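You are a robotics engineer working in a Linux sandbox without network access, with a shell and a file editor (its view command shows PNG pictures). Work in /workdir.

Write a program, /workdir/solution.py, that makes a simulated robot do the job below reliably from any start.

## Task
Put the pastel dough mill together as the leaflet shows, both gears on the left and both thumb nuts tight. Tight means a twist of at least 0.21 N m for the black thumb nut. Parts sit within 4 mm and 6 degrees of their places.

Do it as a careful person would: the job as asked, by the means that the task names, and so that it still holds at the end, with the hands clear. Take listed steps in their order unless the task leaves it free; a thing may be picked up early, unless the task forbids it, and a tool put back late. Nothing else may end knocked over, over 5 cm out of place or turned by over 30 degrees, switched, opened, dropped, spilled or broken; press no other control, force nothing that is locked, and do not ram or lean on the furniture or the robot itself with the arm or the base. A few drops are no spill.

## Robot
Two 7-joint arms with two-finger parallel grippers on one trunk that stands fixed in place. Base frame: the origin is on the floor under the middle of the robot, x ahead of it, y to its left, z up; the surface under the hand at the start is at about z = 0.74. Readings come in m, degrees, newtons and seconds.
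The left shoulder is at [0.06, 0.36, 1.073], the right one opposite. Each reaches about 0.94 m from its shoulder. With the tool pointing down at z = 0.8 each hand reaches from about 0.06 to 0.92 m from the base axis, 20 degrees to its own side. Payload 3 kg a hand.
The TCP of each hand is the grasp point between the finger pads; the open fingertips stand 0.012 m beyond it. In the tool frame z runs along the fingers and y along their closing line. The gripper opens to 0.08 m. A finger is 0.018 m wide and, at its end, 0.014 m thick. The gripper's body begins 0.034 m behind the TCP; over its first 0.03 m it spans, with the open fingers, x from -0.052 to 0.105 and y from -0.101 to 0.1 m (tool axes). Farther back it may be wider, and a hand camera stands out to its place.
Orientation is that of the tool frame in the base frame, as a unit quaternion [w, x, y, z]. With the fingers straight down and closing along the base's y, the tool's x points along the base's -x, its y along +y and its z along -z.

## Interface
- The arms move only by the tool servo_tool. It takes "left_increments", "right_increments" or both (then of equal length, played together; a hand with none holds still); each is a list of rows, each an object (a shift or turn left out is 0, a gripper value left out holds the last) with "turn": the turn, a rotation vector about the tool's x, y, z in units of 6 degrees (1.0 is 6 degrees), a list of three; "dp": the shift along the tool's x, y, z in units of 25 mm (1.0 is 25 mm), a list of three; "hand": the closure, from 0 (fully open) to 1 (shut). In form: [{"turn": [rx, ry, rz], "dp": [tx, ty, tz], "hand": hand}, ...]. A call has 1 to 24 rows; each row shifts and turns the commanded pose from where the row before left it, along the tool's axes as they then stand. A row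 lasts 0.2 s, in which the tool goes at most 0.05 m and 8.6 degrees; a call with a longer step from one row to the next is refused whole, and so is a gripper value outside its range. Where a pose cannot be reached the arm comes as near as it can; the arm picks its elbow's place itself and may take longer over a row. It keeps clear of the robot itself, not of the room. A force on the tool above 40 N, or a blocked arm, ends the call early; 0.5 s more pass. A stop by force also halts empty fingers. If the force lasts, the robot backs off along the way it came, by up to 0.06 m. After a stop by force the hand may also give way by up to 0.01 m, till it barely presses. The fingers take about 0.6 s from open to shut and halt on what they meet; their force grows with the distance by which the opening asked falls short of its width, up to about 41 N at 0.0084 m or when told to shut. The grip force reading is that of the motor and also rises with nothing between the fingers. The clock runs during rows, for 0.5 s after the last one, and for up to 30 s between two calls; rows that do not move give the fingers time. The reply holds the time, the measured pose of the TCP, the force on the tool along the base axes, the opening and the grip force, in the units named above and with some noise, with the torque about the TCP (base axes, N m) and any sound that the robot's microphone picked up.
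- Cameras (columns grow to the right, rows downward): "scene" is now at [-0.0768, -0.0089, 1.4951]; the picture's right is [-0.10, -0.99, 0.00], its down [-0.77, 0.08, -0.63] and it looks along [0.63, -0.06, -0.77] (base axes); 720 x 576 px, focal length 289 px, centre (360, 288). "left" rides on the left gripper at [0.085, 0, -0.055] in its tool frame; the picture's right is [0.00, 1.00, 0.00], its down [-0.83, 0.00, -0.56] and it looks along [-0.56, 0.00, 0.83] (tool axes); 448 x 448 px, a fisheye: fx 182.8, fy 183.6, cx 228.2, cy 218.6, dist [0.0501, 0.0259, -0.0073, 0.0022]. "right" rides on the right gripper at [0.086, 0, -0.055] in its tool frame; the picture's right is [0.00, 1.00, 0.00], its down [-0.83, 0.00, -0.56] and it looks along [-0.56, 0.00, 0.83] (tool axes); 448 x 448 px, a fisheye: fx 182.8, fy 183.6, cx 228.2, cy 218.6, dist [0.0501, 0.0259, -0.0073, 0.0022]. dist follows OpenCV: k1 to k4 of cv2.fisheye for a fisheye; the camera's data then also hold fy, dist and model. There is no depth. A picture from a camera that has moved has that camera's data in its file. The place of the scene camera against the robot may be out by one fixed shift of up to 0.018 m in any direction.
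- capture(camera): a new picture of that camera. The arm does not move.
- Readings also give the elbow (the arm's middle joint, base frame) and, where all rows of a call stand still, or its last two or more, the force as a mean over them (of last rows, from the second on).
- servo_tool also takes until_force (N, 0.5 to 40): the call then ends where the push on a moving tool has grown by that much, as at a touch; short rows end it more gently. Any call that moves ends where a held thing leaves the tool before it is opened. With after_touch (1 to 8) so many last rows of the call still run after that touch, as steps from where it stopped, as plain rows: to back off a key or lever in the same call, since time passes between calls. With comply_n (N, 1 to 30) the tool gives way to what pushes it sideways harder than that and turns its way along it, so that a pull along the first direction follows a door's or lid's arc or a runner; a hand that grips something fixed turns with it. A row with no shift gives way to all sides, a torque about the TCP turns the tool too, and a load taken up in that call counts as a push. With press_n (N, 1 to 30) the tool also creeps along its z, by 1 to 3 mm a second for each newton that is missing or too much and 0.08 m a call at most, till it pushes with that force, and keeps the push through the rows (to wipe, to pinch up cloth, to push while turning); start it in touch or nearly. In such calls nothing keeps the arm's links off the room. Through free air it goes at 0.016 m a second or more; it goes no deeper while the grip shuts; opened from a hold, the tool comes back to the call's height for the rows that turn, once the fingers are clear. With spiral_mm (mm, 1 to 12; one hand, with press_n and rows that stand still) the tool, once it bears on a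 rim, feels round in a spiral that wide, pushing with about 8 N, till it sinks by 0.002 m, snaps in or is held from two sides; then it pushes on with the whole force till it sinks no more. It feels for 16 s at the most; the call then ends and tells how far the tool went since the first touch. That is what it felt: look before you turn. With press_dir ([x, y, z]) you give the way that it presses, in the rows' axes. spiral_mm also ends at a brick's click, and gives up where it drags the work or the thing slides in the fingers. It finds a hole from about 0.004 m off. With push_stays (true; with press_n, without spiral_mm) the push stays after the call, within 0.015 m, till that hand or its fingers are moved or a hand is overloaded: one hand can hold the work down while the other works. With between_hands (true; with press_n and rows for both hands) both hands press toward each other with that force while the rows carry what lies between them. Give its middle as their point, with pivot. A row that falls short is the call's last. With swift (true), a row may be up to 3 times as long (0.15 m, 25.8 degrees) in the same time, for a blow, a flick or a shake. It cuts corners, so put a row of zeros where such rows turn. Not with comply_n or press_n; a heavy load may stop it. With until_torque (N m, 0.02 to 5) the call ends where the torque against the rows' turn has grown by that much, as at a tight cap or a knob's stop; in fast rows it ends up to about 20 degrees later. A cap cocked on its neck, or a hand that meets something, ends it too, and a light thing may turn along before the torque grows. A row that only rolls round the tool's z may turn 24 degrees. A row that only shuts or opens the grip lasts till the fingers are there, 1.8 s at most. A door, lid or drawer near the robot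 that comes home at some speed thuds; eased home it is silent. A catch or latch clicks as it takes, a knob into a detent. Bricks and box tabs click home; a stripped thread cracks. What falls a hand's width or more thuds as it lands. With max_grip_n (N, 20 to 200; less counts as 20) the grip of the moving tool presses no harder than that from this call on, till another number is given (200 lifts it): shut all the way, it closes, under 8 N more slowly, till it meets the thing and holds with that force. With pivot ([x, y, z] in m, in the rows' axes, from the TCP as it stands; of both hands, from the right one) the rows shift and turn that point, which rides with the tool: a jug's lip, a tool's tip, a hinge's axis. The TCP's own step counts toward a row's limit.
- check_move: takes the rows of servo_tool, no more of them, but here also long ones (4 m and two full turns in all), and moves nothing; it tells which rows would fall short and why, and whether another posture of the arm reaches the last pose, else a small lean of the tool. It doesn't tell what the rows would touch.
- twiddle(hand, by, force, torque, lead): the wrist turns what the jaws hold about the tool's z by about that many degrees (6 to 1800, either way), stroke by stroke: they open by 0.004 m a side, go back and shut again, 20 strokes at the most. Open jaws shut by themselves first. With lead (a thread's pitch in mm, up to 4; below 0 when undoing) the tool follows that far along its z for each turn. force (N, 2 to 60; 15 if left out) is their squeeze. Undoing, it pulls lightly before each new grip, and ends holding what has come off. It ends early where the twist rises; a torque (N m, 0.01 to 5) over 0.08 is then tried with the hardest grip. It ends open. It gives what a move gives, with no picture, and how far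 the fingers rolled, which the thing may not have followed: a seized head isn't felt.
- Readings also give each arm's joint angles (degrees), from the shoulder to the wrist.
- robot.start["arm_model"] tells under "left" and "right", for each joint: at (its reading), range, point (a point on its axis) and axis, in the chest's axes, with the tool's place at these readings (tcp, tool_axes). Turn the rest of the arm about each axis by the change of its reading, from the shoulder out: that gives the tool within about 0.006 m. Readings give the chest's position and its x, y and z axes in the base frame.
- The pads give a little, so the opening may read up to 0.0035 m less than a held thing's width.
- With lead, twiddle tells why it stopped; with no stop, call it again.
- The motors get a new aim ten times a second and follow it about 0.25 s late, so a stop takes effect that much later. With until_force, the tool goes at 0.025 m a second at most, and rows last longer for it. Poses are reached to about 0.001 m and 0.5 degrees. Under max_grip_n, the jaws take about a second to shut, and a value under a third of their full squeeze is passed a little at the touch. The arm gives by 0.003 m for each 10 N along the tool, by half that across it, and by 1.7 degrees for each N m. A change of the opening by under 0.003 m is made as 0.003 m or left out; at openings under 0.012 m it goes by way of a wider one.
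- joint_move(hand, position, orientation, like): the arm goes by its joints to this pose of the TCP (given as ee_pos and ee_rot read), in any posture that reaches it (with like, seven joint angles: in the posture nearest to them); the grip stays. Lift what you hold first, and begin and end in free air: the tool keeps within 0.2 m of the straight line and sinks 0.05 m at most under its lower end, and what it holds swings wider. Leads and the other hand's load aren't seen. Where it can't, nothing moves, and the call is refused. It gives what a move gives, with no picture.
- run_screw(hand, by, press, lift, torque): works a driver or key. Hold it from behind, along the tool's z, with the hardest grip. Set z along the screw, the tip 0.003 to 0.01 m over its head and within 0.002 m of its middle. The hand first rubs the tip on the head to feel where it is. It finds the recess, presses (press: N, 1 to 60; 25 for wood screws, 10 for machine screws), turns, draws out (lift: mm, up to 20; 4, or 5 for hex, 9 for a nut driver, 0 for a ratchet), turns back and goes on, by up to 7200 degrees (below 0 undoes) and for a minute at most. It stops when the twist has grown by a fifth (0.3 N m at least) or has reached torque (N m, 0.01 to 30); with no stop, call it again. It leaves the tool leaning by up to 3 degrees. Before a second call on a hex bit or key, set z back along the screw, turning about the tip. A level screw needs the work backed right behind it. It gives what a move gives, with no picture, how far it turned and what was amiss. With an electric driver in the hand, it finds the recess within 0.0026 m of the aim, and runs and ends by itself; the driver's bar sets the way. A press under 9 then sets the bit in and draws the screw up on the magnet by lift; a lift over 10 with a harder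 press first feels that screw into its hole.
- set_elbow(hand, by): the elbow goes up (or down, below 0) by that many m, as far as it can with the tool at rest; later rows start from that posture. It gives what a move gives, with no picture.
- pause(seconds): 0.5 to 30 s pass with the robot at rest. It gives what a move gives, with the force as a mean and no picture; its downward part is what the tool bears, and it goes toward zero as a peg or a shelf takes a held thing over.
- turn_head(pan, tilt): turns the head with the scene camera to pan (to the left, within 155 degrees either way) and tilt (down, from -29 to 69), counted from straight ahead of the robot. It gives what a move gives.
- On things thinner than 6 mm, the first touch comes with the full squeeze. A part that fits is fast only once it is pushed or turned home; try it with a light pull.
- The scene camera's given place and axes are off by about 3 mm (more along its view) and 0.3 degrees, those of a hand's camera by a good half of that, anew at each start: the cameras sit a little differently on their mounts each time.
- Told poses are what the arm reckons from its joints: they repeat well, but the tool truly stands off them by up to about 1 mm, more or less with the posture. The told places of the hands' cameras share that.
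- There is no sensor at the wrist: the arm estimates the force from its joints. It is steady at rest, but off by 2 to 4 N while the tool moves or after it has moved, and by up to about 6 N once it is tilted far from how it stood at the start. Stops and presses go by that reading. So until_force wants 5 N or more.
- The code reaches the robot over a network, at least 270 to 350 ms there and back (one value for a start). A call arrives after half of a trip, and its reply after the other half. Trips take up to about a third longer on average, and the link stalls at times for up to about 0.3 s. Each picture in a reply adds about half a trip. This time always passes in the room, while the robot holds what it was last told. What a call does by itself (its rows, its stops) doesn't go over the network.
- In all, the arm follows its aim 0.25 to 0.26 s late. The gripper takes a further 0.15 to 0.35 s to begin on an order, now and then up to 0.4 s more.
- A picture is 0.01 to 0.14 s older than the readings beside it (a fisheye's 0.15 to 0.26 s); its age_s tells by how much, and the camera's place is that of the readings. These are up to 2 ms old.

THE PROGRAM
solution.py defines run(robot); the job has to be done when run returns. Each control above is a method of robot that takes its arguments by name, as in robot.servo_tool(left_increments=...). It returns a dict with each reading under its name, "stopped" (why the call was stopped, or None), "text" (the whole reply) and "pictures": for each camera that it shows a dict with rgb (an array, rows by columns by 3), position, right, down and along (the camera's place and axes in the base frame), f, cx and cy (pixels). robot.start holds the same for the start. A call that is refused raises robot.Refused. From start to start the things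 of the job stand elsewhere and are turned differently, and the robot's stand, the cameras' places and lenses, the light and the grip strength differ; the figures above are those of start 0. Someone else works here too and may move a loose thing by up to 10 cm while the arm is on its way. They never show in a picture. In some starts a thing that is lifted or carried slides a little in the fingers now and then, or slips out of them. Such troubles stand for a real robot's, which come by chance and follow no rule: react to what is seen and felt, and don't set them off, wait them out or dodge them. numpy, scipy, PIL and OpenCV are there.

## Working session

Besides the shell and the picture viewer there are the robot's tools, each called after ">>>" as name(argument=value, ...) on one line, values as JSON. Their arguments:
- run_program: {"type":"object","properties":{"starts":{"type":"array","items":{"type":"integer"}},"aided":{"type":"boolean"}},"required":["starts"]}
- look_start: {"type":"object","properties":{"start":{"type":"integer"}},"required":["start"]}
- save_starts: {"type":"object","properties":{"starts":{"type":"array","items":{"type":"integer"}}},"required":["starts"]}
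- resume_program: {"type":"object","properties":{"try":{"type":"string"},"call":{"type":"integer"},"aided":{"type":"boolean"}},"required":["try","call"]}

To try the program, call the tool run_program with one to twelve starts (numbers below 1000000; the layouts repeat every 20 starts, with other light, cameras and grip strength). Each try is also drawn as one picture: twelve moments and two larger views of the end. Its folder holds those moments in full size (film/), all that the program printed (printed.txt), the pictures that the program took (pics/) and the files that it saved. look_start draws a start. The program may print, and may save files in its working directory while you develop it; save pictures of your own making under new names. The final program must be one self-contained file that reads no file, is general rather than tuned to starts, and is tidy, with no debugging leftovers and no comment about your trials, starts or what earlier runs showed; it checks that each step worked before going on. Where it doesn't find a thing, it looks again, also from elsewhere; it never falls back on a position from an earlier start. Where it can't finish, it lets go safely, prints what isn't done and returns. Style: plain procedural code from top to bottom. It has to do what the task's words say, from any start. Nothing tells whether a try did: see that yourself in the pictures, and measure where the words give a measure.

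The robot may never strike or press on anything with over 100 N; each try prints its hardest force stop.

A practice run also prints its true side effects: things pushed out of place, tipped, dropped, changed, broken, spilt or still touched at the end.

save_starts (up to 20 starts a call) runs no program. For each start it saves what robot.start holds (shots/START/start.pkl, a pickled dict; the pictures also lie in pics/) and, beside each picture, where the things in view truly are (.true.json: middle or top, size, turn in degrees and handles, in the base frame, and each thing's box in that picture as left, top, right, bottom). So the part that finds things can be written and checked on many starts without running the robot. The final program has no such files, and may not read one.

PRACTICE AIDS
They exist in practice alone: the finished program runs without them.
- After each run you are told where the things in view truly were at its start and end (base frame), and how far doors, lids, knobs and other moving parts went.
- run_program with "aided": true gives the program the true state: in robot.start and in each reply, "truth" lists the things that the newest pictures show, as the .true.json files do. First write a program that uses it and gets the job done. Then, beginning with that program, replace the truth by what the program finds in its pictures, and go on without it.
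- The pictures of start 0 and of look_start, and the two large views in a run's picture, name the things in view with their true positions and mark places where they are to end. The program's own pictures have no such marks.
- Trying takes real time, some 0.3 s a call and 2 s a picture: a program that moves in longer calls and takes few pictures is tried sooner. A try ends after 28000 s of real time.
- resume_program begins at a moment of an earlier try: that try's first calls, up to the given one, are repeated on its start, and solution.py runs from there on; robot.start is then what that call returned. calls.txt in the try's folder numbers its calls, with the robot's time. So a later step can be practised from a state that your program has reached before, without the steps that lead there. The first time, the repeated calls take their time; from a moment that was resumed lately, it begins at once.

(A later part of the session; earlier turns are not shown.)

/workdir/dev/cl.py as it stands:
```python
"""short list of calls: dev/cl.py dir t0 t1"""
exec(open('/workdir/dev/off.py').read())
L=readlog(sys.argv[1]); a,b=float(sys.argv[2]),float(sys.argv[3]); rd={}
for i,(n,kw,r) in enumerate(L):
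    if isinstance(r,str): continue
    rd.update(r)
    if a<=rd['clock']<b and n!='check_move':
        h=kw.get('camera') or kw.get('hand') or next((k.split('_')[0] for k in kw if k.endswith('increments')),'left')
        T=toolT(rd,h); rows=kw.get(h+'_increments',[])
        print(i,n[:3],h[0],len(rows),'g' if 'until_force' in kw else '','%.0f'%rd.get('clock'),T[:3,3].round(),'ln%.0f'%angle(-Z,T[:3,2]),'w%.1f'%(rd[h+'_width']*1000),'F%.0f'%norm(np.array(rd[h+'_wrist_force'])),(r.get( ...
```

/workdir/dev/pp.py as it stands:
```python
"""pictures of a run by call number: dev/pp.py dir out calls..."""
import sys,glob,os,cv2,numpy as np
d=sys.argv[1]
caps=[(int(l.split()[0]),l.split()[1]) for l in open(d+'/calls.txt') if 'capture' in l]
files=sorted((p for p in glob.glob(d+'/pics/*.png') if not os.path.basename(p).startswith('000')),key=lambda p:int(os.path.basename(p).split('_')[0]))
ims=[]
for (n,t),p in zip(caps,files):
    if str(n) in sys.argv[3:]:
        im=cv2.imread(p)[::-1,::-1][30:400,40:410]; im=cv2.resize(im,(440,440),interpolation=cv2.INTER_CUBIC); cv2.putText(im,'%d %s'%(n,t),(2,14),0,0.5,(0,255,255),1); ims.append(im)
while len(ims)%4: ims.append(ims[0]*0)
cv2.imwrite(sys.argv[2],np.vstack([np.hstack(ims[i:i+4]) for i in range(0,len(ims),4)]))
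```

>>> run_program(starts=[20,21,23,27,29,30,33,36], aided=true)

```text
start 20: the program ran to its end; ended at 2075 s after 674 calls; force stops 0; side effects: none; picture: runs/047_start20/film.png
truly, at the start (base frame, m): flour pan middle [0.372, 0.304, 0.751], turned -85.0 degrees; bottom bearing middle [0.49, 0.195, 0.751], turned 35.0 degrees; bottom bearing middle [0.546, 0.167, 0.751], turned 28.0 degrees; hand wheel roller middle [0.667, -0.099, 0.769], turned 97.0 degrees; spacer block middle [0.401, 0.182, 0.761], turned -156.0 degrees; spacer block middle [0.521, 0.374, 0.761], turned -116.0 degrees; plain roller middle [0.471, -0.294, 0.78], turned -78.0 degrees; top bearing middle [0.632, 0.18, 0.761], turned -107.0 degrees; top bearing middle [0.599, 0.286, 0.761], turned 8.0 degrees; top plate middle [0.429, -0.052, 0.758], turned -91.0 degrees; black thumb nut middle [0.391, -0.19, 0.752], turned -162.0 degrees; black thumb nut middle [0.369, -0.409, 0.752], turned -163.0 degrees; roller rest middle [0.512, -0.293, 0.761], turned -78.0 degrees; leaflet middle [0.797, 0.286, 0.873], turned -94.0 degrees; wooden rest middle [0.429, -0.052, 0.747], turned -91.0 degrees
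truly, at the end (base frame, m): flour pan middle [0.558, -0.05, 0.759], turned -91.0 degrees; hand wheel roller middle [0.559, -0.064, 0.802], turned -90.0 degrees; spacer block middle [0.558, 0.026, 0.823], turned -90.0 degrees; spacer block middle [0.558, -0.125, 0.823], turned -90.0 degrees; plain roller middle [0.558, -0.042, 0.844], turned -90.0 degrees; top bearing middle [0.558, 0.025, 0.865], turned 89.0 degrees; top bearing middle [0.558, -0.125, 0.865], turned 91.0 degrees; top plate middle [0.473, -0.074, 0.765], turned -96.0 degrees; black thumb nut middle [0.601, -0.5, 0.752], turned -94.0 degrees; black thumb nut middle [0.369, -0.409, 0.752], turned -163.0 degrees
325 drop way 104,-61,166 up0.2,0.4,0.9
   hand  402,-130,27 up0.1,-0.3,1.0 move w40/40 ln39
   413 the hand wheel roller slipped out of the
   hand  358,-159,28 up0.1,-0.0,1.0 move w40/40 ln36
   462 the fingers did not get the hand wheel r
   hand  354,-154,28 up0.1,-0.1,1.0 move w40/40 ln37
   hand  261,-228,28 up0.1,0.3,1.0 fit
548 drop way 160,-105,84 up0.0,0.2,1.0
   hand  202,-140,27 up0.1,-0.0,1.0 fit
== True
   652 the spacer block slipped out of the fing
   plain -85,-252,40 up-0.0,-0.0,1.0 fit
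832 drop way -13,-92,194 up-0.0,0.0,1.0
   plain -73,-126,48 up0.2,0.3,0.9 fit
882 drop way -73,-125,124 up0.2,0.2,1.0
   plain -65,-121,47 up0.2,-0.0,1.0 move w40/40 ln6
   plain 162,-216,20 up0.0,-0.0,1.0 fit
== True
   top p -131,-1,14 up0.0,-0.0,1.0 fit
1157 drop way -73,-4,173 up0.0,-0.0,1.0
   thumb -167,-141,1 up-0.0,-0.0,1.0 move w31/31 ln8
   1246 no top plate can be got hold of
   1293 no top plate can be got hold of
   1337 no top plate can be got hold of
   1381 no top plate can be got hold of
   1424 no top plate can be got hold of
   1468 no top plate can be got hold of
   1512 no top plate can be got hold of
   1555 no top plate can be got hold of
   1599 no top plate can be got hold of
   1643 no top plate can be got hold of
   1686 no top plate can be got hold of
   1730 no top plate can be got hold of
   1774 no top plate can be got hold of
   1818 no top plate can be got hold of
   1861 no top plate can be got hold of
   1905 no top plate can be got hold of
   1949 no top plate can be got hold of
   1992 no top plate can be got hold of
   2036 no top plate can be got hold of
== False
Not done: top plate
real 2416 cpu 841

start 21: the program ran to its end; ended at 1038 s after 449 calls; force stops 0; side effects: none; picture: runs/047_start21/film.png
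truly, at the start (base frame, m): flour pan middle [0.596, 0.276, 0.751], turned 98.0 degrees; bottom bearing middle [0.427, 0.25, 0.751], turned -124.0 degrees; bottom bearing middle [0.559, 0.124, 0.751], turned -72.0 degrees; hand wheel roller middle [0.747, -0.181, 0.769], turned 59.0 degrees; spacer block middle [0.724, -0.015, 0.761], turned -142.0 degrees; spacer block middle [0.618, 0.157, 0.761], turned 93.0 degrees; plain roller middle [0.543, -0.357, 0.78], turned -89.0 degrees; top bearing middle [0.516, 0.411, 0.761], turned 142.0 degrees; top bearing middle [0.5, 0.221, 0.761], turned 77.0 degrees; top plate middle [0.453, -0.076, 0.758], turned -84.0 degrees; black thumb nut middle [0.475, -0.219, 0.752], turned 86.0 degrees; black thumb nut middle [0.48, -0.31, 0.752], turned -69.0 degrees; roller rest middle [0.583, -0.363, 0.761], turned -89.0 degrees; wooden rest middle [0.453, -0.076, 0.747], turned -84.0 degrees; leaflet middle [0.955, 0.196, 0.873], turned -89.0 degrees
truly, at the end (base frame, m): flour pan middle [0.607, -0.05, 0.759], turned 90.0 degrees; hand wheel roller middle [0.608, -0.066, 0.802], turned -90.0 degrees; spacer block middle [0.608, 0.026, 0.823], turned 90.0 degrees; spacer block middle [0.608, -0.124, 0.823], turned 90.0 degrees; plain roller middle [0.608, -0.043, 0.844], turned -90.0 degrees; top bearing middle [0.608, -0.125, 0.865], turned -90.0 degrees; top bearing middle [0.608, 0.024, 0.865], turned -90.0 degrees; top plate middle [0.608, -0.05, 0.872], turned -90.0 degrees; black thumb nut middle [0.475, -0.219, 0.752], turned 86.0 degrees; black thumb nut middle [0.48, -0.31, 0.752], turned -69.0 degrees
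   181 the fingers did not get the bottom beari
443 drop over -0,1,199 up0.0,0.0,1.0
== True
   plain -65,-315,39 up-0.0,0.0,1.0 fit
640 drop way 0,-10,204 up0.0,-0.0,1.0
   plain -7,-31,128 up0.3,0.0,0.9 fit
   691 the fingers did not get the plain roller
   plain -8,-30,131 up0.4,0.1,0.9 fit
750 drop way -2,-9,216 up0.1,0.0,1.0
   plain -9,-29,133 up0.4,0.0,0.9 fit
== True
   top p -155,-27,14 up-0.0,0.0,1.0 fit
991 drop over 1,-0,128 up0.0,-0.0,1.0
== True
The mill is together.
real 1039 cpu 139

start 23: the program ran to its end; ended at 1136 s after 484 calls; force stops 0; side effects: none; picture: runs/047_start23/film.png
truly, at the start (base frame, m): flour pan middle [0.501, 0.368, 0.751], turned -82.0 degrees; bottom bearing middle [0.592, -0.118, 0.751], turned 179.0 degrees; bottom bearing middle [0.62, 0.282, 0.751], turned -67.0 degrees; hand wheel roller middle [0.609, -0.281, 0.777], turned 58.0 degrees; spacer block middle [0.33, 0.171, 0.761], turned -118.0 degrees; spacer block middle [0.511, 0.202, 0.761], turned 177.0 degrees; plain roller middle [0.453, -0.273, 0.78], turned -89.0 degrees; top bearing middle [0.652, -0.06, 0.761], turned 80.0 degrees; top bearing middle [0.437, 0.255, 0.761], turned 25.0 degrees; top plate middle [0.377, 0.039, 0.758], turned -81.0 degrees; black thumb nut middle [0.347, -0.161, 0.752], turned -141.0 degrees; black thumb nut middle [0.384, -0.284, 0.752], turned -55.0 degrees; roller rest middle [0.493, -0.279, 0.761], turned -89.0 degrees; leaflet middle [0.802, 0.208, 0.873], turned -91.0 degrees; wooden rest middle [0.377, 0.039, 0.747], turned -81.0 degrees
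truly, at the end (base frame, m): flour pan middle [0.509, 0.0, 0.759], turned -91.0 degrees; bottom bearing middle [0.508, 0.075, 0.791], turned 90.0 degrees; hand wheel roller middle [0.508, -0.017, 0.802], turned -90.0 degrees; spacer block middle [0.508, -0.076, 0.823], turned 90.0 degrees; spacer block middle [0.508, 0.074, 0.823], turned -90.0 degrees; plain roller middle [0.508, 0.004, 0.844], turned -90.0 degrees; top bearing middle [0.508, -0.075, 0.865], turned 90.0 degrees; top bearing middle [0.508, 0.075, 0.865], turned 91.0 degrees; top plate middle [0.509, 0.0, 0.872], turned -90.0 degrees; black thumb nut middle [0.347, -0.161, 0.752], turned -141.0 degrees; black thumb nut middle [0.384, -0.284, 0.752], turned -55.0 degrees
401 drop way 149,-189,79 up0.0,-0.0,1.0
   hand  165,-215,28 up0.1,-0.0,1.0 fit
447 drop way 135,-157,96 up0.1,0.0,1.0
   hand  143,-175,28 up0.1,-0.0,1.0 fit
== True
   plain -58,-281,40 up-0.0,-0.0,1.0 fit
710 drop over -1,-1,148 up0.0,-0.0,1.0
== True
   top p -131,40,14 up0.0,0.0,1.0 move w58/58 ln8
   top p -88,260,0 up-0.0,-0.0,1.0 fit
953 drop way -61,224,111 up-0.0,-0.0,1.0
   top p -68,236,0 up-0.0,-0.0,1.0 fit
998 drop way -1,-0,175 up0.0,-0.0,1.0
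   top p -9,35,137 up-0.1,0.0,1.0 fit
== True
The mill is together.
real 1103 cpu 134

start 27: the program ran to its end; ended at 2259 s after 882 calls; force stops 0; side effects: none; picture: runs/047_start27/film.png
truly, at the start (base frame, m): flour pan middle [0.574, 0.37, 0.751], turned 100.0 degrees; bottom bearing middle [0.557, 0.214, 0.751], turned 99.0 degrees; bottom bearing middle [0.511, 0.265, 0.751], turned -175.0 degrees; hand wheel roller middle [0.646, -0.269, 0.78], turned -106.0 degrees; spacer block middle [0.485, 0.367, 0.761], turned 150.0 degrees; spacer block middle [0.626, 0.211, 0.761], turned -103.0 degrees; plain roller middle [0.576, -0.225, 0.78], turned -106.0 degrees; top bearing middle [0.365, 0.237, 0.761], turned 103.0 degrees; top bearing middle [0.422, 0.219, 0.761], turned -140.0 degrees; top plate middle [0.424, 0.086, 0.758], turned -85.0 degrees; black thumb nut middle [0.47, -0.094, 0.752], turned 169.0 degrees; black thumb nut middle [0.432, -0.211, 0.752], turned -148.0 degrees; roller rest middle [0.613, -0.242, 0.761], turned -106.0 degrees; leaflet middle [0.809, 0.326, 0.873], turned -90.0 degrees; wooden rest middle [0.424, 0.086, 0.747], turned -85.0 degrees
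truly, at the end (base frame, m): flour pan middle [0.557, 0.05, 0.759], turned 91.0 degrees; bottom bearing middle [0.558, -0.025, 0.791], turned -90.0 degrees; bottom bearing middle [0.559, 0.125, 0.791], turned -90.0 degrees; hand wheel roller middle [0.944, 0.15, 0.77], turned -17.0 degrees; spacer block middle [0.485, 0.367, 0.761], turned 150.0 degrees; spacer block middle [0.626, 0.211, 0.761], turned -103.0 degrees; plain roller middle [0.578, -0.224, 0.78], turned -105.0 degrees; top bearing middle [0.365, 0.237, 0.761], turned 103.0 degrees; top bearing middle [0.422, 0.219, 0.761], turned -140.0 degrees; top plate middle [0.424, 0.086, 0.758], turned -85.0 degrees; black thumb nut middle [0.47, -0.094, 0.752], turned 169.0 degrees; black thumb nut middle [0.432, -0.211, 0.752], turned -148.0 degrees
   276 the bottom bearing slipped out of the fi
393 drop way 58,-120,187 up0.0,-0.0,1.0
   hand  131,-151,31 up0.1,0.0,1.0 fit
450 drop way 7,-8,204 up0.0,-0.0,1.0
   538 no hand wheel roller is to be seen
   626 no hand wheel roller is to be seen
   721 no hand wheel roller is to be seen
   810 no hand wheel roller is to be seen
   898 no hand wheel roller is to be seen
   993 no hand wheel roller is to be seen
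   1082 no hand wheel roller is to be seen
   1172 no hand wheel roller is to be seen
   1268 no hand wheel roller is to be seen
   1357 no hand wheel roller is to be seen
   1445 no hand wheel roller is to be seen
   1539 no hand wheel roller is to be seen
   1627 no hand wheel roller is to be seen
   1715 no hand wheel roller is to be seen
   1804 no hand wheel roller is to be seen
   1896 no hand wheel roller is to be seen
   1984 no hand wheel roller is to be seen
   2071 no hand wheel roller is to be seen
   2164 no hand wheel roller is to be seen
   2252 no hand wheel roller is to be seen
== False
Not done: hand wheel roller, spacer block, spacer block, plain roller, top bearing, top bearing, top plate
real 1798 cpu 162

start 29: the program ran to its end; ended at 3466 s after 2040 calls; force stops 1, the hardest at 40 N; side effects: none; picture: runs/047_start29/film.png
truly, at the start (base frame, m): flour pan middle [0.396, 0.261, 0.751], turned -107.0 degrees; bottom bearing middle [0.603, 0.264, 0.751], turned 80.0 degrees; bottom bearing middle [0.524, 0.321, 0.751], turned -104.0 degrees; hand wheel roller middle [0.776, -0.096, 0.769], turned -124.0 degrees; spacer block middle [0.341, 0.112, 0.761], turned 110.0 degrees; spacer block middle [0.62, 0.153, 0.761], turned 93.0 degrees; plain roller middle [0.509, -0.3, 0.78], turned -96.0 degrees; top bearing middle [0.498, 0.269, 0.761], turned 173.0 degrees; top bearing middle [0.557, 0.46, 0.761], turned -102.0 degrees; top plate middle [0.424, 0.038, 0.758], turned -101.0 degrees; black thumb nut middle [0.457, -0.161, 0.752], turned -79.0 degrees; black thumb nut middle [0.402, -0.17, 0.752], turned -12.0 degrees; roller rest middle [0.548, -0.31, 0.761], turned -96.0 degrees; leaflet middle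 [0.849, 0.285, 0.873], turned -83.0 degrees; wooden rest middle [0.424, 0.038, 0.747], turned -101.0 degrees
truly, at the end (base frame, m): flour pan middle [0.557, 0.0, 0.759], turned -89.0 degrees; hand wheel roller middle [0.558, -0.015, 0.802], turned -90.0 degrees; spacer block middle [0.558, -0.075, 0.823], turned 90.0 degrees; spacer block middle [0.558, 0.075, 0.823], turned -90.0 degrees; plain roller middle [0.559, 0.006, 0.843], turned -90.0 degrees; top bearing middle [0.558, 0.074, 0.865], turned -90.0 degrees; top bearing middle [0.558, -0.076, 0.865], turned -90.0 degrees; top plate middle [0.741, -0.18, 0.744], turned -90.0 degrees; black thumb nut middle [0.392, -0.192, 0.755], turned 8.0 degrees; black thumb nut middle [0.35, -0.199, 0.755], turned -130.0 degrees
326 drop over -1,-1,164 up-0.0,-0.0,1.0
== True
   plain -50,-307,39 up-0.0,-0.0,1.0 fit
521 drop way -14,-220,156 up0.0,0.0,1.0
   plain 5,-296,37 up-0.3,-0.0,0.9 fit
575 drop way 22,-181,189 up-0.2,-0.0,1.0
   plain 0,-207,48 up0.3,-0.0,1.0 fit
== True
   top p -133,38,15 up-0.0,-0.0,1.0 fit
807 drop over -1,1,171 up0.0,0.0,1.0
   top p 11,-2,146 up-0.0,0.0,1.0 fit
889 drop way -0,1,176 up0.0,-0.0,1.0
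   top p 4,-2,153 up-0.1,-0.0,1.0 fit
   948 the fingers did not get the top plate as
   top p -96,-19,19 up-0.2,0.1,1.0 move w58/58 ln8
   1008 the top plate slipped out of the fingers
   top p -98,-77,9 up-0.1,0.0,1.0 move w58/58 ln13
   top p 182,-180,0 up-0.0,-0.0,1.0 fit
   1199 the top plate does not go into its seat
   top p 182,-180,0 up-0.0,-0.0,1.0 fit
   1343 the top plate does not go into its seat
   top p 182,-180,0 up-0.0,-0.0,1.0 fit
   1482 the top plate does not go into its seat
   top p 182,-180,0 up-0.0,-0.0,1.0 fit
   1622 the top plate does not go into its seat
   top p 182,-180,0 up-0.0,-0.0,1.0 fit
   1762 the top plate does not go into its seat
   top p 182,-180,0 up-0.0,-0.0,1.0 fit
   1901 the top plate does not go into its seat
   top p 182,-180,0 up-0.0,0.0,1.0 fit
   2042 the top plate does not go into its seat
   top p 182,-180,0 up-0.0,-0.0,1.0 fit
   2183 the top plate does not go into its seat
   top p 182,-180,0 up-0.0,-0.0,1.0 fit
   2323 the top plate does not go into its seat
   top p 182,-180,0 up-0.0,-0.0,1.0 fit
   2462 the top plate does not go into its seat
   top p 182,-180,0 up-0.0,-0.0,1.0 fit
   2604 the top plate does not go into its seat
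   top p 182,-180,0 up-0.0,-0.0,1.0 fit
   2744 the top plate does not go into its seat
   top p 182,-180,0 up-0.0,-0.0,1.0 fit
   2883 the top plate does not go into its seat
   top p 182,-180,0 up-0.0,-0.0,1.0 fit
   3026 the top plate does not go into its seat
   top p 182,-180,0 up-0.0,-0.0,1.0 fit
   3168 the top plate does not go into its seat
   top p 182,-180,0 up-0.0,-0.0,1.0 fit
   3307 the top plate does not go into its seat
   top p 182,-180,0 up-0.0,-0.0,1.0 fit
   3446 the top plate does not go into its seat
== False
Not done: top plate
real 3731 cpu 226

start 30: the program ran to its end; ended at 1722 s after 755 calls; force stops 1, the hardest at 40 N; side effects: none; picture: runs/047_start30/film.png
truly, at the start (base frame, m): flour pan middle [0.5, 0.148, 0.751], turned 112.0 degrees; bottom bearing middle [0.28, 0.181, 0.751], turned -126.0 degrees; bottom bearing middle [0.391, 0.24, 0.751], turned -124.0 degrees; hand wheel roller middle [0.619, -0.144, 0.769], turned 77.0 degrees; spacer block middle [0.598, 0.098, 0.761], turned -1.0 degrees; spacer block middle [0.353, 0.393, 0.761], turned 162.0 degrees; plain roller middle [0.398, -0.308, 0.78], turned -90.0 degrees; top bearing middle [0.387, 0.185, 0.761], turned -177.0 degrees; top bearing middle [0.341, 0.05, 0.761], turned 120.0 degrees; top plate middle [0.322, -0.084, 0.758], turned -78.0 degrees; black thumb nut middle [0.266, -0.261, 0.752], turned -26.0 degrees; black thumb nut middle [0.364, -0.438, 0.752], turned 84.0 degrees; roller rest middle [0.438, -0.315, 0.761], turned -90.0 degrees; leaflet middle [0.751, 0.267, 0.873], turned -84.0 degrees
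truly, at the end (base frame, m): flour pan middle [0.459, -0.049, 0.759], turned 91.0 degrees; hand wheel roller middle [0.458, -0.067, 0.802], turned -90.0 degrees; spacer block middle [0.458, -0.125, 0.823], turned -90.0 degrees; spacer block middle [0.458, 0.025, 0.823], turned -90.0 degrees; plain roller middle [0.458, -0.044, 0.844], turned -90.0 degrees; top bearing middle [0.458, -0.125, 0.865], turned 90.0 degrees; top bearing middle [0.458, 0.025, 0.865], turned 91.0 degrees; top plate middle [0.458, -0.05, 0.872], turned -90.0 degrees; black thumb nut middle [0.266, -0.261, 0.752], turned -26.0 degrees; black thumb nut middle [0.364, -0.438, 0.752], turned 84.0 degrees
   337 the hand wheel roller slipped out of the
390 drop over 1,-0,152 up-0.0,-0.0,1.0
== True
   space 141,149,1 up-0.0,0.0,1.0 move w36/36 ln0
   562 the spacer block slipped out of the fing
   space 18,133,11 up-0.0,1.0,0.0 move w42/42 ln28
   space 63,350,11 up-0.0,1.0,-0.0 move w36/36 ln30
   640 the fingers did not get the spacer block
   space 20,350,11 up0.0,1.0,0.0 move w36/36 ln46
   698 the spacer block slipped out of the fing
   plain -60,-266,40 up-0.0,0.0,1.0 move w40/40 ln16
   top b -118,101,1 up0.0,-0.0,1.0 move w21/21 ln0
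   top p -136,-34,15 up0.0,-0.0,1.0 move w58/58 ln8
   top p 62,390,0 up0.0,-0.0,1.0 move w58/58 ln0
   top p 62,450,0 up0.0,-0.0,1.0 move w58/58 ln0
   top p 62,390,0 up0.0,-0.0,1.0 move w58/58 ln0
   space -45,448,12 up0.0,1.0,0.0 move w36/36 ln42
   997 the spacer block slipped out of the fing
   space -51,474,11 up0.0,1.0,0.0 move w36/36 ln42
   1080 the spacer block slipped out of the fing
   space -1,476,11 up-0.0,1.0,-0.0 move w36/36 ln34
   plain 202,-56,20 up-0.0,0.0,1.0 fit
1238 drop way 154,-35,73 up-0.0,-0.0,1.0
   plain 169,-49,20 up-0.0,0.0,1.0 fit
1291 drop way 0,0,204 up-0.0,-0.0,1.0
== True
   1417 the top bearing has turned in the finger
   top p 62,451,0 up-0.0,0.0,1.0 fit
   1508 the hand touched something on its way to
   top p 28,383,1 up0.0,0.0,1.0 fit
1551 drop way 57,217,127 up-0.0,0.0,1.0
   top p 56,240,1 up0.0,0.0,1.0 fit
1594 drop way 29,67,174 up-0.0,-0.0,1.0
   top p 219,86,0 up0.0,0.0,1.0 move w58/61 ln8
   top p 202,-50,0 up0.0,0.0,1.0 fit
== True
The mill is together.
real 1620 cpu 201

start 33: the program ran to its end; ended at 2116 s after 794 calls; force stops 0; side effects: none; picture: runs/047_start33/film.png
truly, at the start (base frame, m): flour pan middle [0.507, 0.357, 0.751], turned 90.0 degrees; bottom bearing middle [0.686, -0.1, 0.751], turned 62.0 degrees; bottom bearing middle [0.363, 0.146, 0.751], turned 68.0 degrees; hand wheel roller middle [0.67, -0.267, 0.769], turned 75.0 degrees; spacer block middle [0.557, 0.186, 0.761], turned 114.0 degrees; spacer block middle [0.531, 0.105, 0.761], turned 158.0 degrees; plain roller middle [0.466, -0.322, 0.78], turned -81.0 degrees; top bearing middle [0.339, 0.05, 0.761], turned 14.0 degrees; top bearing middle [0.643, 0.068, 0.761], turned 53.0 degrees; top plate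 middle [0.419, -0.05, 0.758], turned -100.0 degrees; black thumb nut middle [0.39, -0.355, 0.752], turned -52.0 degrees; black thumb nut middle [0.369, -0.436, 0.752], turned -137.0 degrees; roller rest middle [0.506, -0.322, 0.761], turned -81.0 degrees; leaflet middle [0.801, 0.213, 0.873], turned -92.0 degrees; wooden rest middle [0.419, -0.05, 0.747], turned -100.0 degrees
truly, at the end (base frame, m): flour pan middle [0.557, -0.1, 0.759], turned 89.0 degrees; bottom bearing middle [0.558, -0.175, 0.791], turned 90.0 degrees; hand wheel roller middle [0.557, -0.114, 0.802], turned -90.0 degrees; spacer block middle [0.558, -0.176, 0.823], turned 90.0 degrees; spacer block middle [0.558, -0.025, 0.823], turned -90.0 degrees; plain roller middle [0.559, -0.095, 0.844], turned -90.0 degrees; top bearing middle [0.558, -0.176, 0.865], turned -90.0 degrees; top bearing middle [0.558, -0.025, 0.865], turned -89.0 degrees; top plate middle [0.558, -0.1, 0.872], turned -90.0 degrees; black thumb nut middle [0.39, -0.355, 0.752], turned -52.0 degrees; black thumb nut middle [0.369, -0.436, 0.752], turned -137.0 degrees
   185 the bottom bearing slipped out of the fi
416 drop over 1,-1,172 up-0.0,0.0,1.0
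== True
   plain -105,-232,33 up0.0,0.0,1.0 fit
   599 not everything lies where it was seen
   plain -91,-229,40 up-0.0,0.0,1.0 fit
645 drop way -4,-31,205 up-0.0,0.0,1.0
   plain 15,-76,118 up-0.3,0.0,1.0 fit
   718 not everything lies where it was seen
   807 no plain roller is to be seen
   plain 10,-165,97 up-0.5,0.0,0.9 fit
   908 the fingers did not get the plain roller
   top b 85,169,-0 up0.0,-0.0,1.0 move w14/14 ln8
   top p -139,51,15 up-0.0,-0.0,1.0 move w58/58 ln8
   top p 162,-220,0 up-0.0,0.0,1.0 move w58/58 ln0
   1121 no plain roller can be got hold of
   1243 no plain roller is to be seen
   1342 no plain roller is to be seen
   1446 no plain roller is to be seen
   1546 no plain roller is to be seen
   1654 no plain roller is to be seen
   1755 no plain roller is to be seen
   plain -0,-142,72 up-0.8,0.0,0.6 fit
1864 drop over 0,0,152 up-0.0,-0.0,1.0
== True
   top p 161,-320,0 up-0.0,0.0,1.0 fit
2067 drop over 1,0,146 up0.0,0.0,1.0
== True
The mill is together.
real 2202 cpu 486

start 36: the program ran to its end; ended at 1885 s after 580 calls; force stops 1, the hardest at 54 N; side effects: ps idler was dropped, not set down; ps bridge was dropped, not set down; picture: runs/047_start36/film.png
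truly, at the start (base frame, m): flour pan middle [0.577, 0.296, 0.751], turned 121.0 degrees; bottom bearing middle [0.386, 0.367, 0.751], turned -107.0 degrees; bottom bearing middle [0.449, 0.443, 0.751], turned 163.0 degrees; hand wheel roller middle [0.561, 0.051, 0.769], turned 94.0 degrees; spacer block middle [0.313, 0.28, 0.761], turned -45.0 degrees; spacer block middle [0.374, 0.285, 0.761], turned -133.0 degrees; plain roller middle [0.42, -0.243, 0.78], turned -91.0 degrees; top bearing middle [0.318, 0.23, 0.761], turned -75.0 degrees; top bearing middle [0.334, 0.436, 0.761], turned 73.0 degrees; top plate middle [0.307, 0.036, 0.758], turned -109.0 degrees; black thumb nut middle [0.264, -0.154, 0.752], turned 116.0 degrees; black thumb nut middle [0.304, -0.224, 0.752], turned 50.0 degrees; leaflet middle [0.756, 0.342, 0.873], turned -91.0 degrees; roller rest middle [0.46, -0.25, 0.761], turned -91.0 degrees; wooden rest middle [0.307, 0.036, 0.747], turned -109.0 degrees
truly, at the end (base frame, m): flour pan middle [0.458, 0.048, 0.759], turned 90.0 degrees; bottom bearing middle [0.458, 0.125, 0.791], turned -90.0 degrees; bottom bearing middle [0.458, -0.025, 0.791], turned 90.0 degrees; hand wheel roller middle [0.459, 0.033, 0.802], turned -90.0 degrees; spacer block middle [0.458, -0.025, 0.823], turned -90.0 degrees; spacer block middle [0.458, 0.125, 0.823], turned -90.0 degrees; plain roller middle [0.458, 0.057, 0.844], turned -90.0 degrees; top bearing middle [0.458, 0.125, 0.865], turned -90.0 degrees; top bearing middle [0.458, -0.025, 0.865], turned -90.0 degrees; top plate middle [0.366, 0.031, 0.754], turned -91.0 degrees; black thumb nut middle [0.264, -0.154, 0.752], turned 116.0 degrees; black thumb nut middle [0.304, -0.224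, 0.752], turned 50.0 degrees
362 drop over -0,-0,155 up-0.0,-0.0,1.0
== True
   421 the fingers did not get the spacer block
   plain -38,-300,40 up-0.0,0.0,1.0 fit
612 drop way 10,-94,205 up-0.0,0.0,1.0
   plain -58,-170,20 up0.0,0.3,1.0 fit
664 drop way -37,-143,160 up-0.1,0.2,1.0
   plain -43,-149,20 up-0.0,-0.0,1.0 move w40/43 ln23
   plain 202,-116,20 up0.0,0.0,1.0 fit
== True
   top p -151,-14,15 up0.0,0.0,1.0 fit
948 drop way -88,-16,168 up-0.0,-0.0,1.0
   top p -96,-23,11 up-0.0,-0.2,1.0 move w58/61 ln34
   1016 the fingers did not get the top plate as
   1044 no top plate can be got hold of
   1106 no top plate can be got hold of
   1149 no top plate can be got hold of
   1193 no top plate can be got hold of
   1237 no top plate can be got hold of
   1280 no top plate can be got hold of
   1324 no top plate can be got hold of
   1367 no top plate can be got hold of
   1411 no top plate can be got hold of
   1454 no top plate can be got hold of
   1498 no top plate can be got hold of
   1542 no top plate can be got hold of
   1586 no top plate can be got hold of
   1629 no top plate can be got hold of
   1673 no top plate can be got hold of
   1717 no top plate can be got hold of
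   1760 no top plate can be got hold of
   1804 no top plate can be got hold of
   1848 no top plate can be got hold of
== False
Not done: top plate
real 2222 cpu 780
```

```bash
cd /workdir
python3 dev/cl.py runs/047_start20 1150 1176 | cut -c1-80; python3 dev/cl.py runs/047_start36 944 966 | cut -c1-80;  python3 dev/cl.py runs/047_start29 1070 1100 | grep cap | cut -c1-80; cat dev/h_resume.py dev/h_resume2.py
```

```text
515 ser l 3 g 1151 [428. -51.  19.] ln0 w73.7 F3  
516 ser l 1  1153 [428. -51.  19.] ln0 w57.7 F3  
517 cap l 0  1153 [428. -51.  19.] ln0 w57.7 F3  
518 ser l 11  1157 [484. -54. 177.] ln0 w61.6 F2  thud
519 ser l 2  1158 [485. -54. 199.] ln0 w61.6 F3  
520 ser l 24  1164 [398. 620. 350.] ln0 w61.6 F1  
521 ser l 1  1165 [398. 620. 350.] ln0 w61.6 F1  
522 ser r 21  1170 [484. -54. 192.] ln0 w47.6 F2  
523 cap r 0  1170 [484. -54. 192.] ln0 w47.6 F2  
524 ser r 19  1175 [484. -54. 191.] ln0 w47.6 F2  
525 cap r 0  1175 [484. -54. 191.] ln0 w47.6 F2  
413 ser l 1  945 [307.  36.  20.] ln0 w57.8 F1  
414 cap l 0  945 [307.  36.  20.] ln0 w57.8 F1  
415 ser l 11  948 [370.  34. 172.] ln0 w61.7 F1  
416 ser l 2  950 [370.  35. 200.] ln0 w61.7 F2  
417 ser l 22  955 [401. 620. 348.] ln0 w61.7 F1  
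418 joi l 0  957 [401. 620. 348.] ln0 w61.7 F1  
419 ser r 24  963 [371.  34. 192.] ln0 w20.9 F1  
420 cap r 0  963 [371.  34. 192.] ln0 w20.9 F1  
465 cap r 0  1079 [ 740. -180.   98.] ln0 w65.9 F2  
468 cap r 0  1085 [ 740. -180.   98.] ln0 w77.8 F2  
474 cap r 0  1095 [ 740. -179.   15.] ln0 w57.6 F2  


# ---- development only: starts in the middle of an earlier try, first step only
STEPS[:] = STEPS[:1]
_find, _pick = find_workplace, pick_up
def find_workplace():
    S.mishap = True; raise_hands(); return _find()
def _at(T):
    A = inv(S.frame.pose) @ T
    return '%.0f,%.0f,%.0f up%.1f,%.1f,%.1f' % (*A[:3, 3], *A[2, :3])
def pick_up(part, plan):
    print('  ', part.kind[:5], _at(plan.pose), 'fit' if plan.then else 'move w%.0f/%.0f ln%.0f' % (plan.width, plan.span, angle(-Z, (plan.pose @ plan.grasp)[:3, 2])))
    _pick(part, plan)

_run2 = run
def run(robot):
    s = dict(robot.start)
    s.update(robot.pause(seconds=0.5))
    s['pictures'] = {h: robot.capture(camera=h)['pictures'][h] for h in SIDE}
    class V:
        start = s; Refused = robot.Refused
        def __getattr__(self, n): return getattr(robot, n)
    _run2(V())
```

```bash
cd /workdir && python3 dev/pp.py runs/047_start20 /tmp/p1.png 523 525 && python3 dev/pp.py runs/047_start36 /tmp/p2.png 420 422 && python3 dev/pp.py runs/047_start29 /tmp/p3.png 468 474 477 $(awk '$2>780 && $2<800 && /capture/{print $1}' runs/047_start29/calls.txt | tail -2) && python3 -c "
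import cv2,numpy as np
a,b,c=[cv2.imread('/tmp/p%d.png'%i) for i in (1,2,3)]
a=np.vstack([np.hstack([a[:,:880],b[:,:880]]),c[:440]]); cv2.imwrite('/tmp/o.png',cv2.resize(a,None,fx=.8,fy=.8,interpolation=cv2.INTER_AREA))"
```

```text
(no output)
```

View /tmp/o.png

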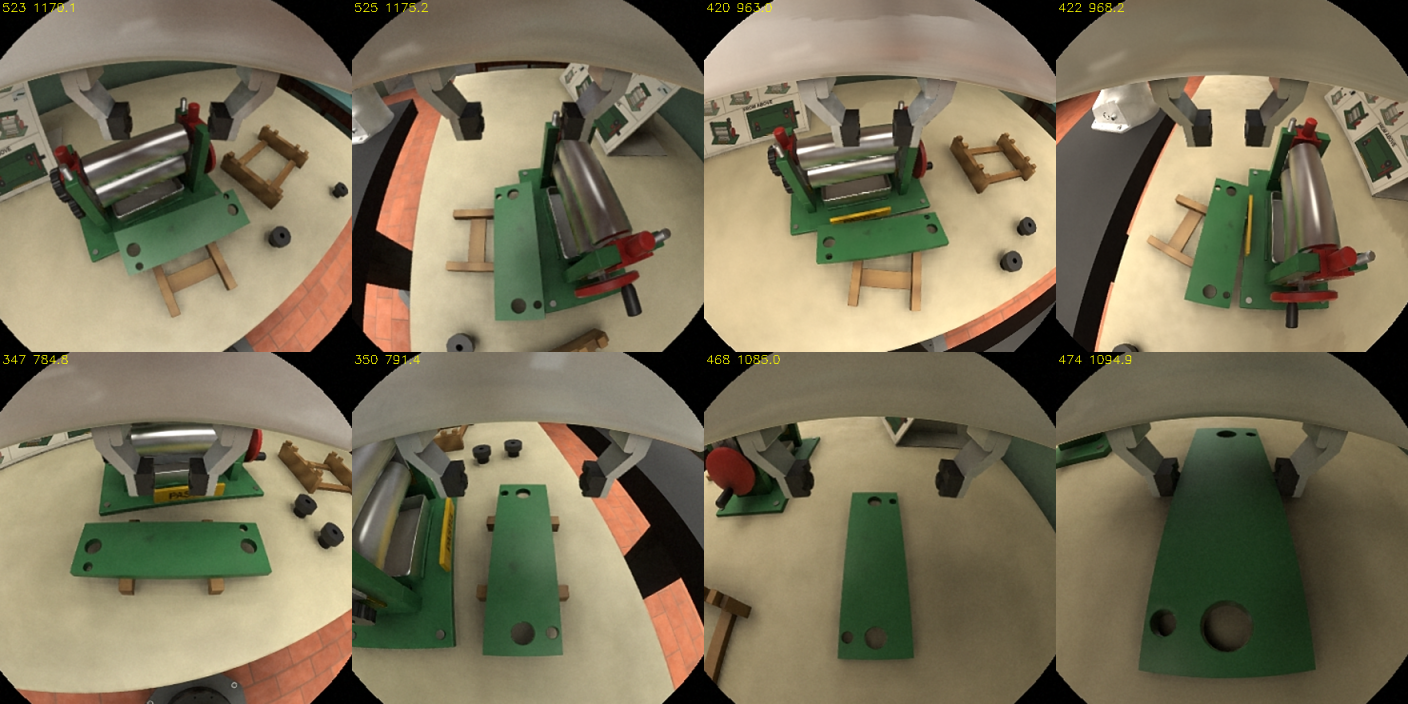

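```bash
cd /workdir && ls && cat build.sh && diff -rq src old/src_046 && wc -l src/*.py
```

```text
__pycache__
build.sh
dev
old
pics
runs
shots
solution.py
src
start0
viz
#!/bin/bash
# build.sh [extra files...]  -> solution.py
cd /workdir; cat src/*.py "$@" > solution.py; python3 -m py_compile solution.py && wc -l solution.py
  228 src/a_shapes.py
  166 src/b_pictures.py
  294 src/c_matching.py
  215 src/e_moving.py
  158 src/f_stock.py
  195 src/g_grasps.py
  267 src/h_handling.py
   78 src/i_job.py
 1601 total
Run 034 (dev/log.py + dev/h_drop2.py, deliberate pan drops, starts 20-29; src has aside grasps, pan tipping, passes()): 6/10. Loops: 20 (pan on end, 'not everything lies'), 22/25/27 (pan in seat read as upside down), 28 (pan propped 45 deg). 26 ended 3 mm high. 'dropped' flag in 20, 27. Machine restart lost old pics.
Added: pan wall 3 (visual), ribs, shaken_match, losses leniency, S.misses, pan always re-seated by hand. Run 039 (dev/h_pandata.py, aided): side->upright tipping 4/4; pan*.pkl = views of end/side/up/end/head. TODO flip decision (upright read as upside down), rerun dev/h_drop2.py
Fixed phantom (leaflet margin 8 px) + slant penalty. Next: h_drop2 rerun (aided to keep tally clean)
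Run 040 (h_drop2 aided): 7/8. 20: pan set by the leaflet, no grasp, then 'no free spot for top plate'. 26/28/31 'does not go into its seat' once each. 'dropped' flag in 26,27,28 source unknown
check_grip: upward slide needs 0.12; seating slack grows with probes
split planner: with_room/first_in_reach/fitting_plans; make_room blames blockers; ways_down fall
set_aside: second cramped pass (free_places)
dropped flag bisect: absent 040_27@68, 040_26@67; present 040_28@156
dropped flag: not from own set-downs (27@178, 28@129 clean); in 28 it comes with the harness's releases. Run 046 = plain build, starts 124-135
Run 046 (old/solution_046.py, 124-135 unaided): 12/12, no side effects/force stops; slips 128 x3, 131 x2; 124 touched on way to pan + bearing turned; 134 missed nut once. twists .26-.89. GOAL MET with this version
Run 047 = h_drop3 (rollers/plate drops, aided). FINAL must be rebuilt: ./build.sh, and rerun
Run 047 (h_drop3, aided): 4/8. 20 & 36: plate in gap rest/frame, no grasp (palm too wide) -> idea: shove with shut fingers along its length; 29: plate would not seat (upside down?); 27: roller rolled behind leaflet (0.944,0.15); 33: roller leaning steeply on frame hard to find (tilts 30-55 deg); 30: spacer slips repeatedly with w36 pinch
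```

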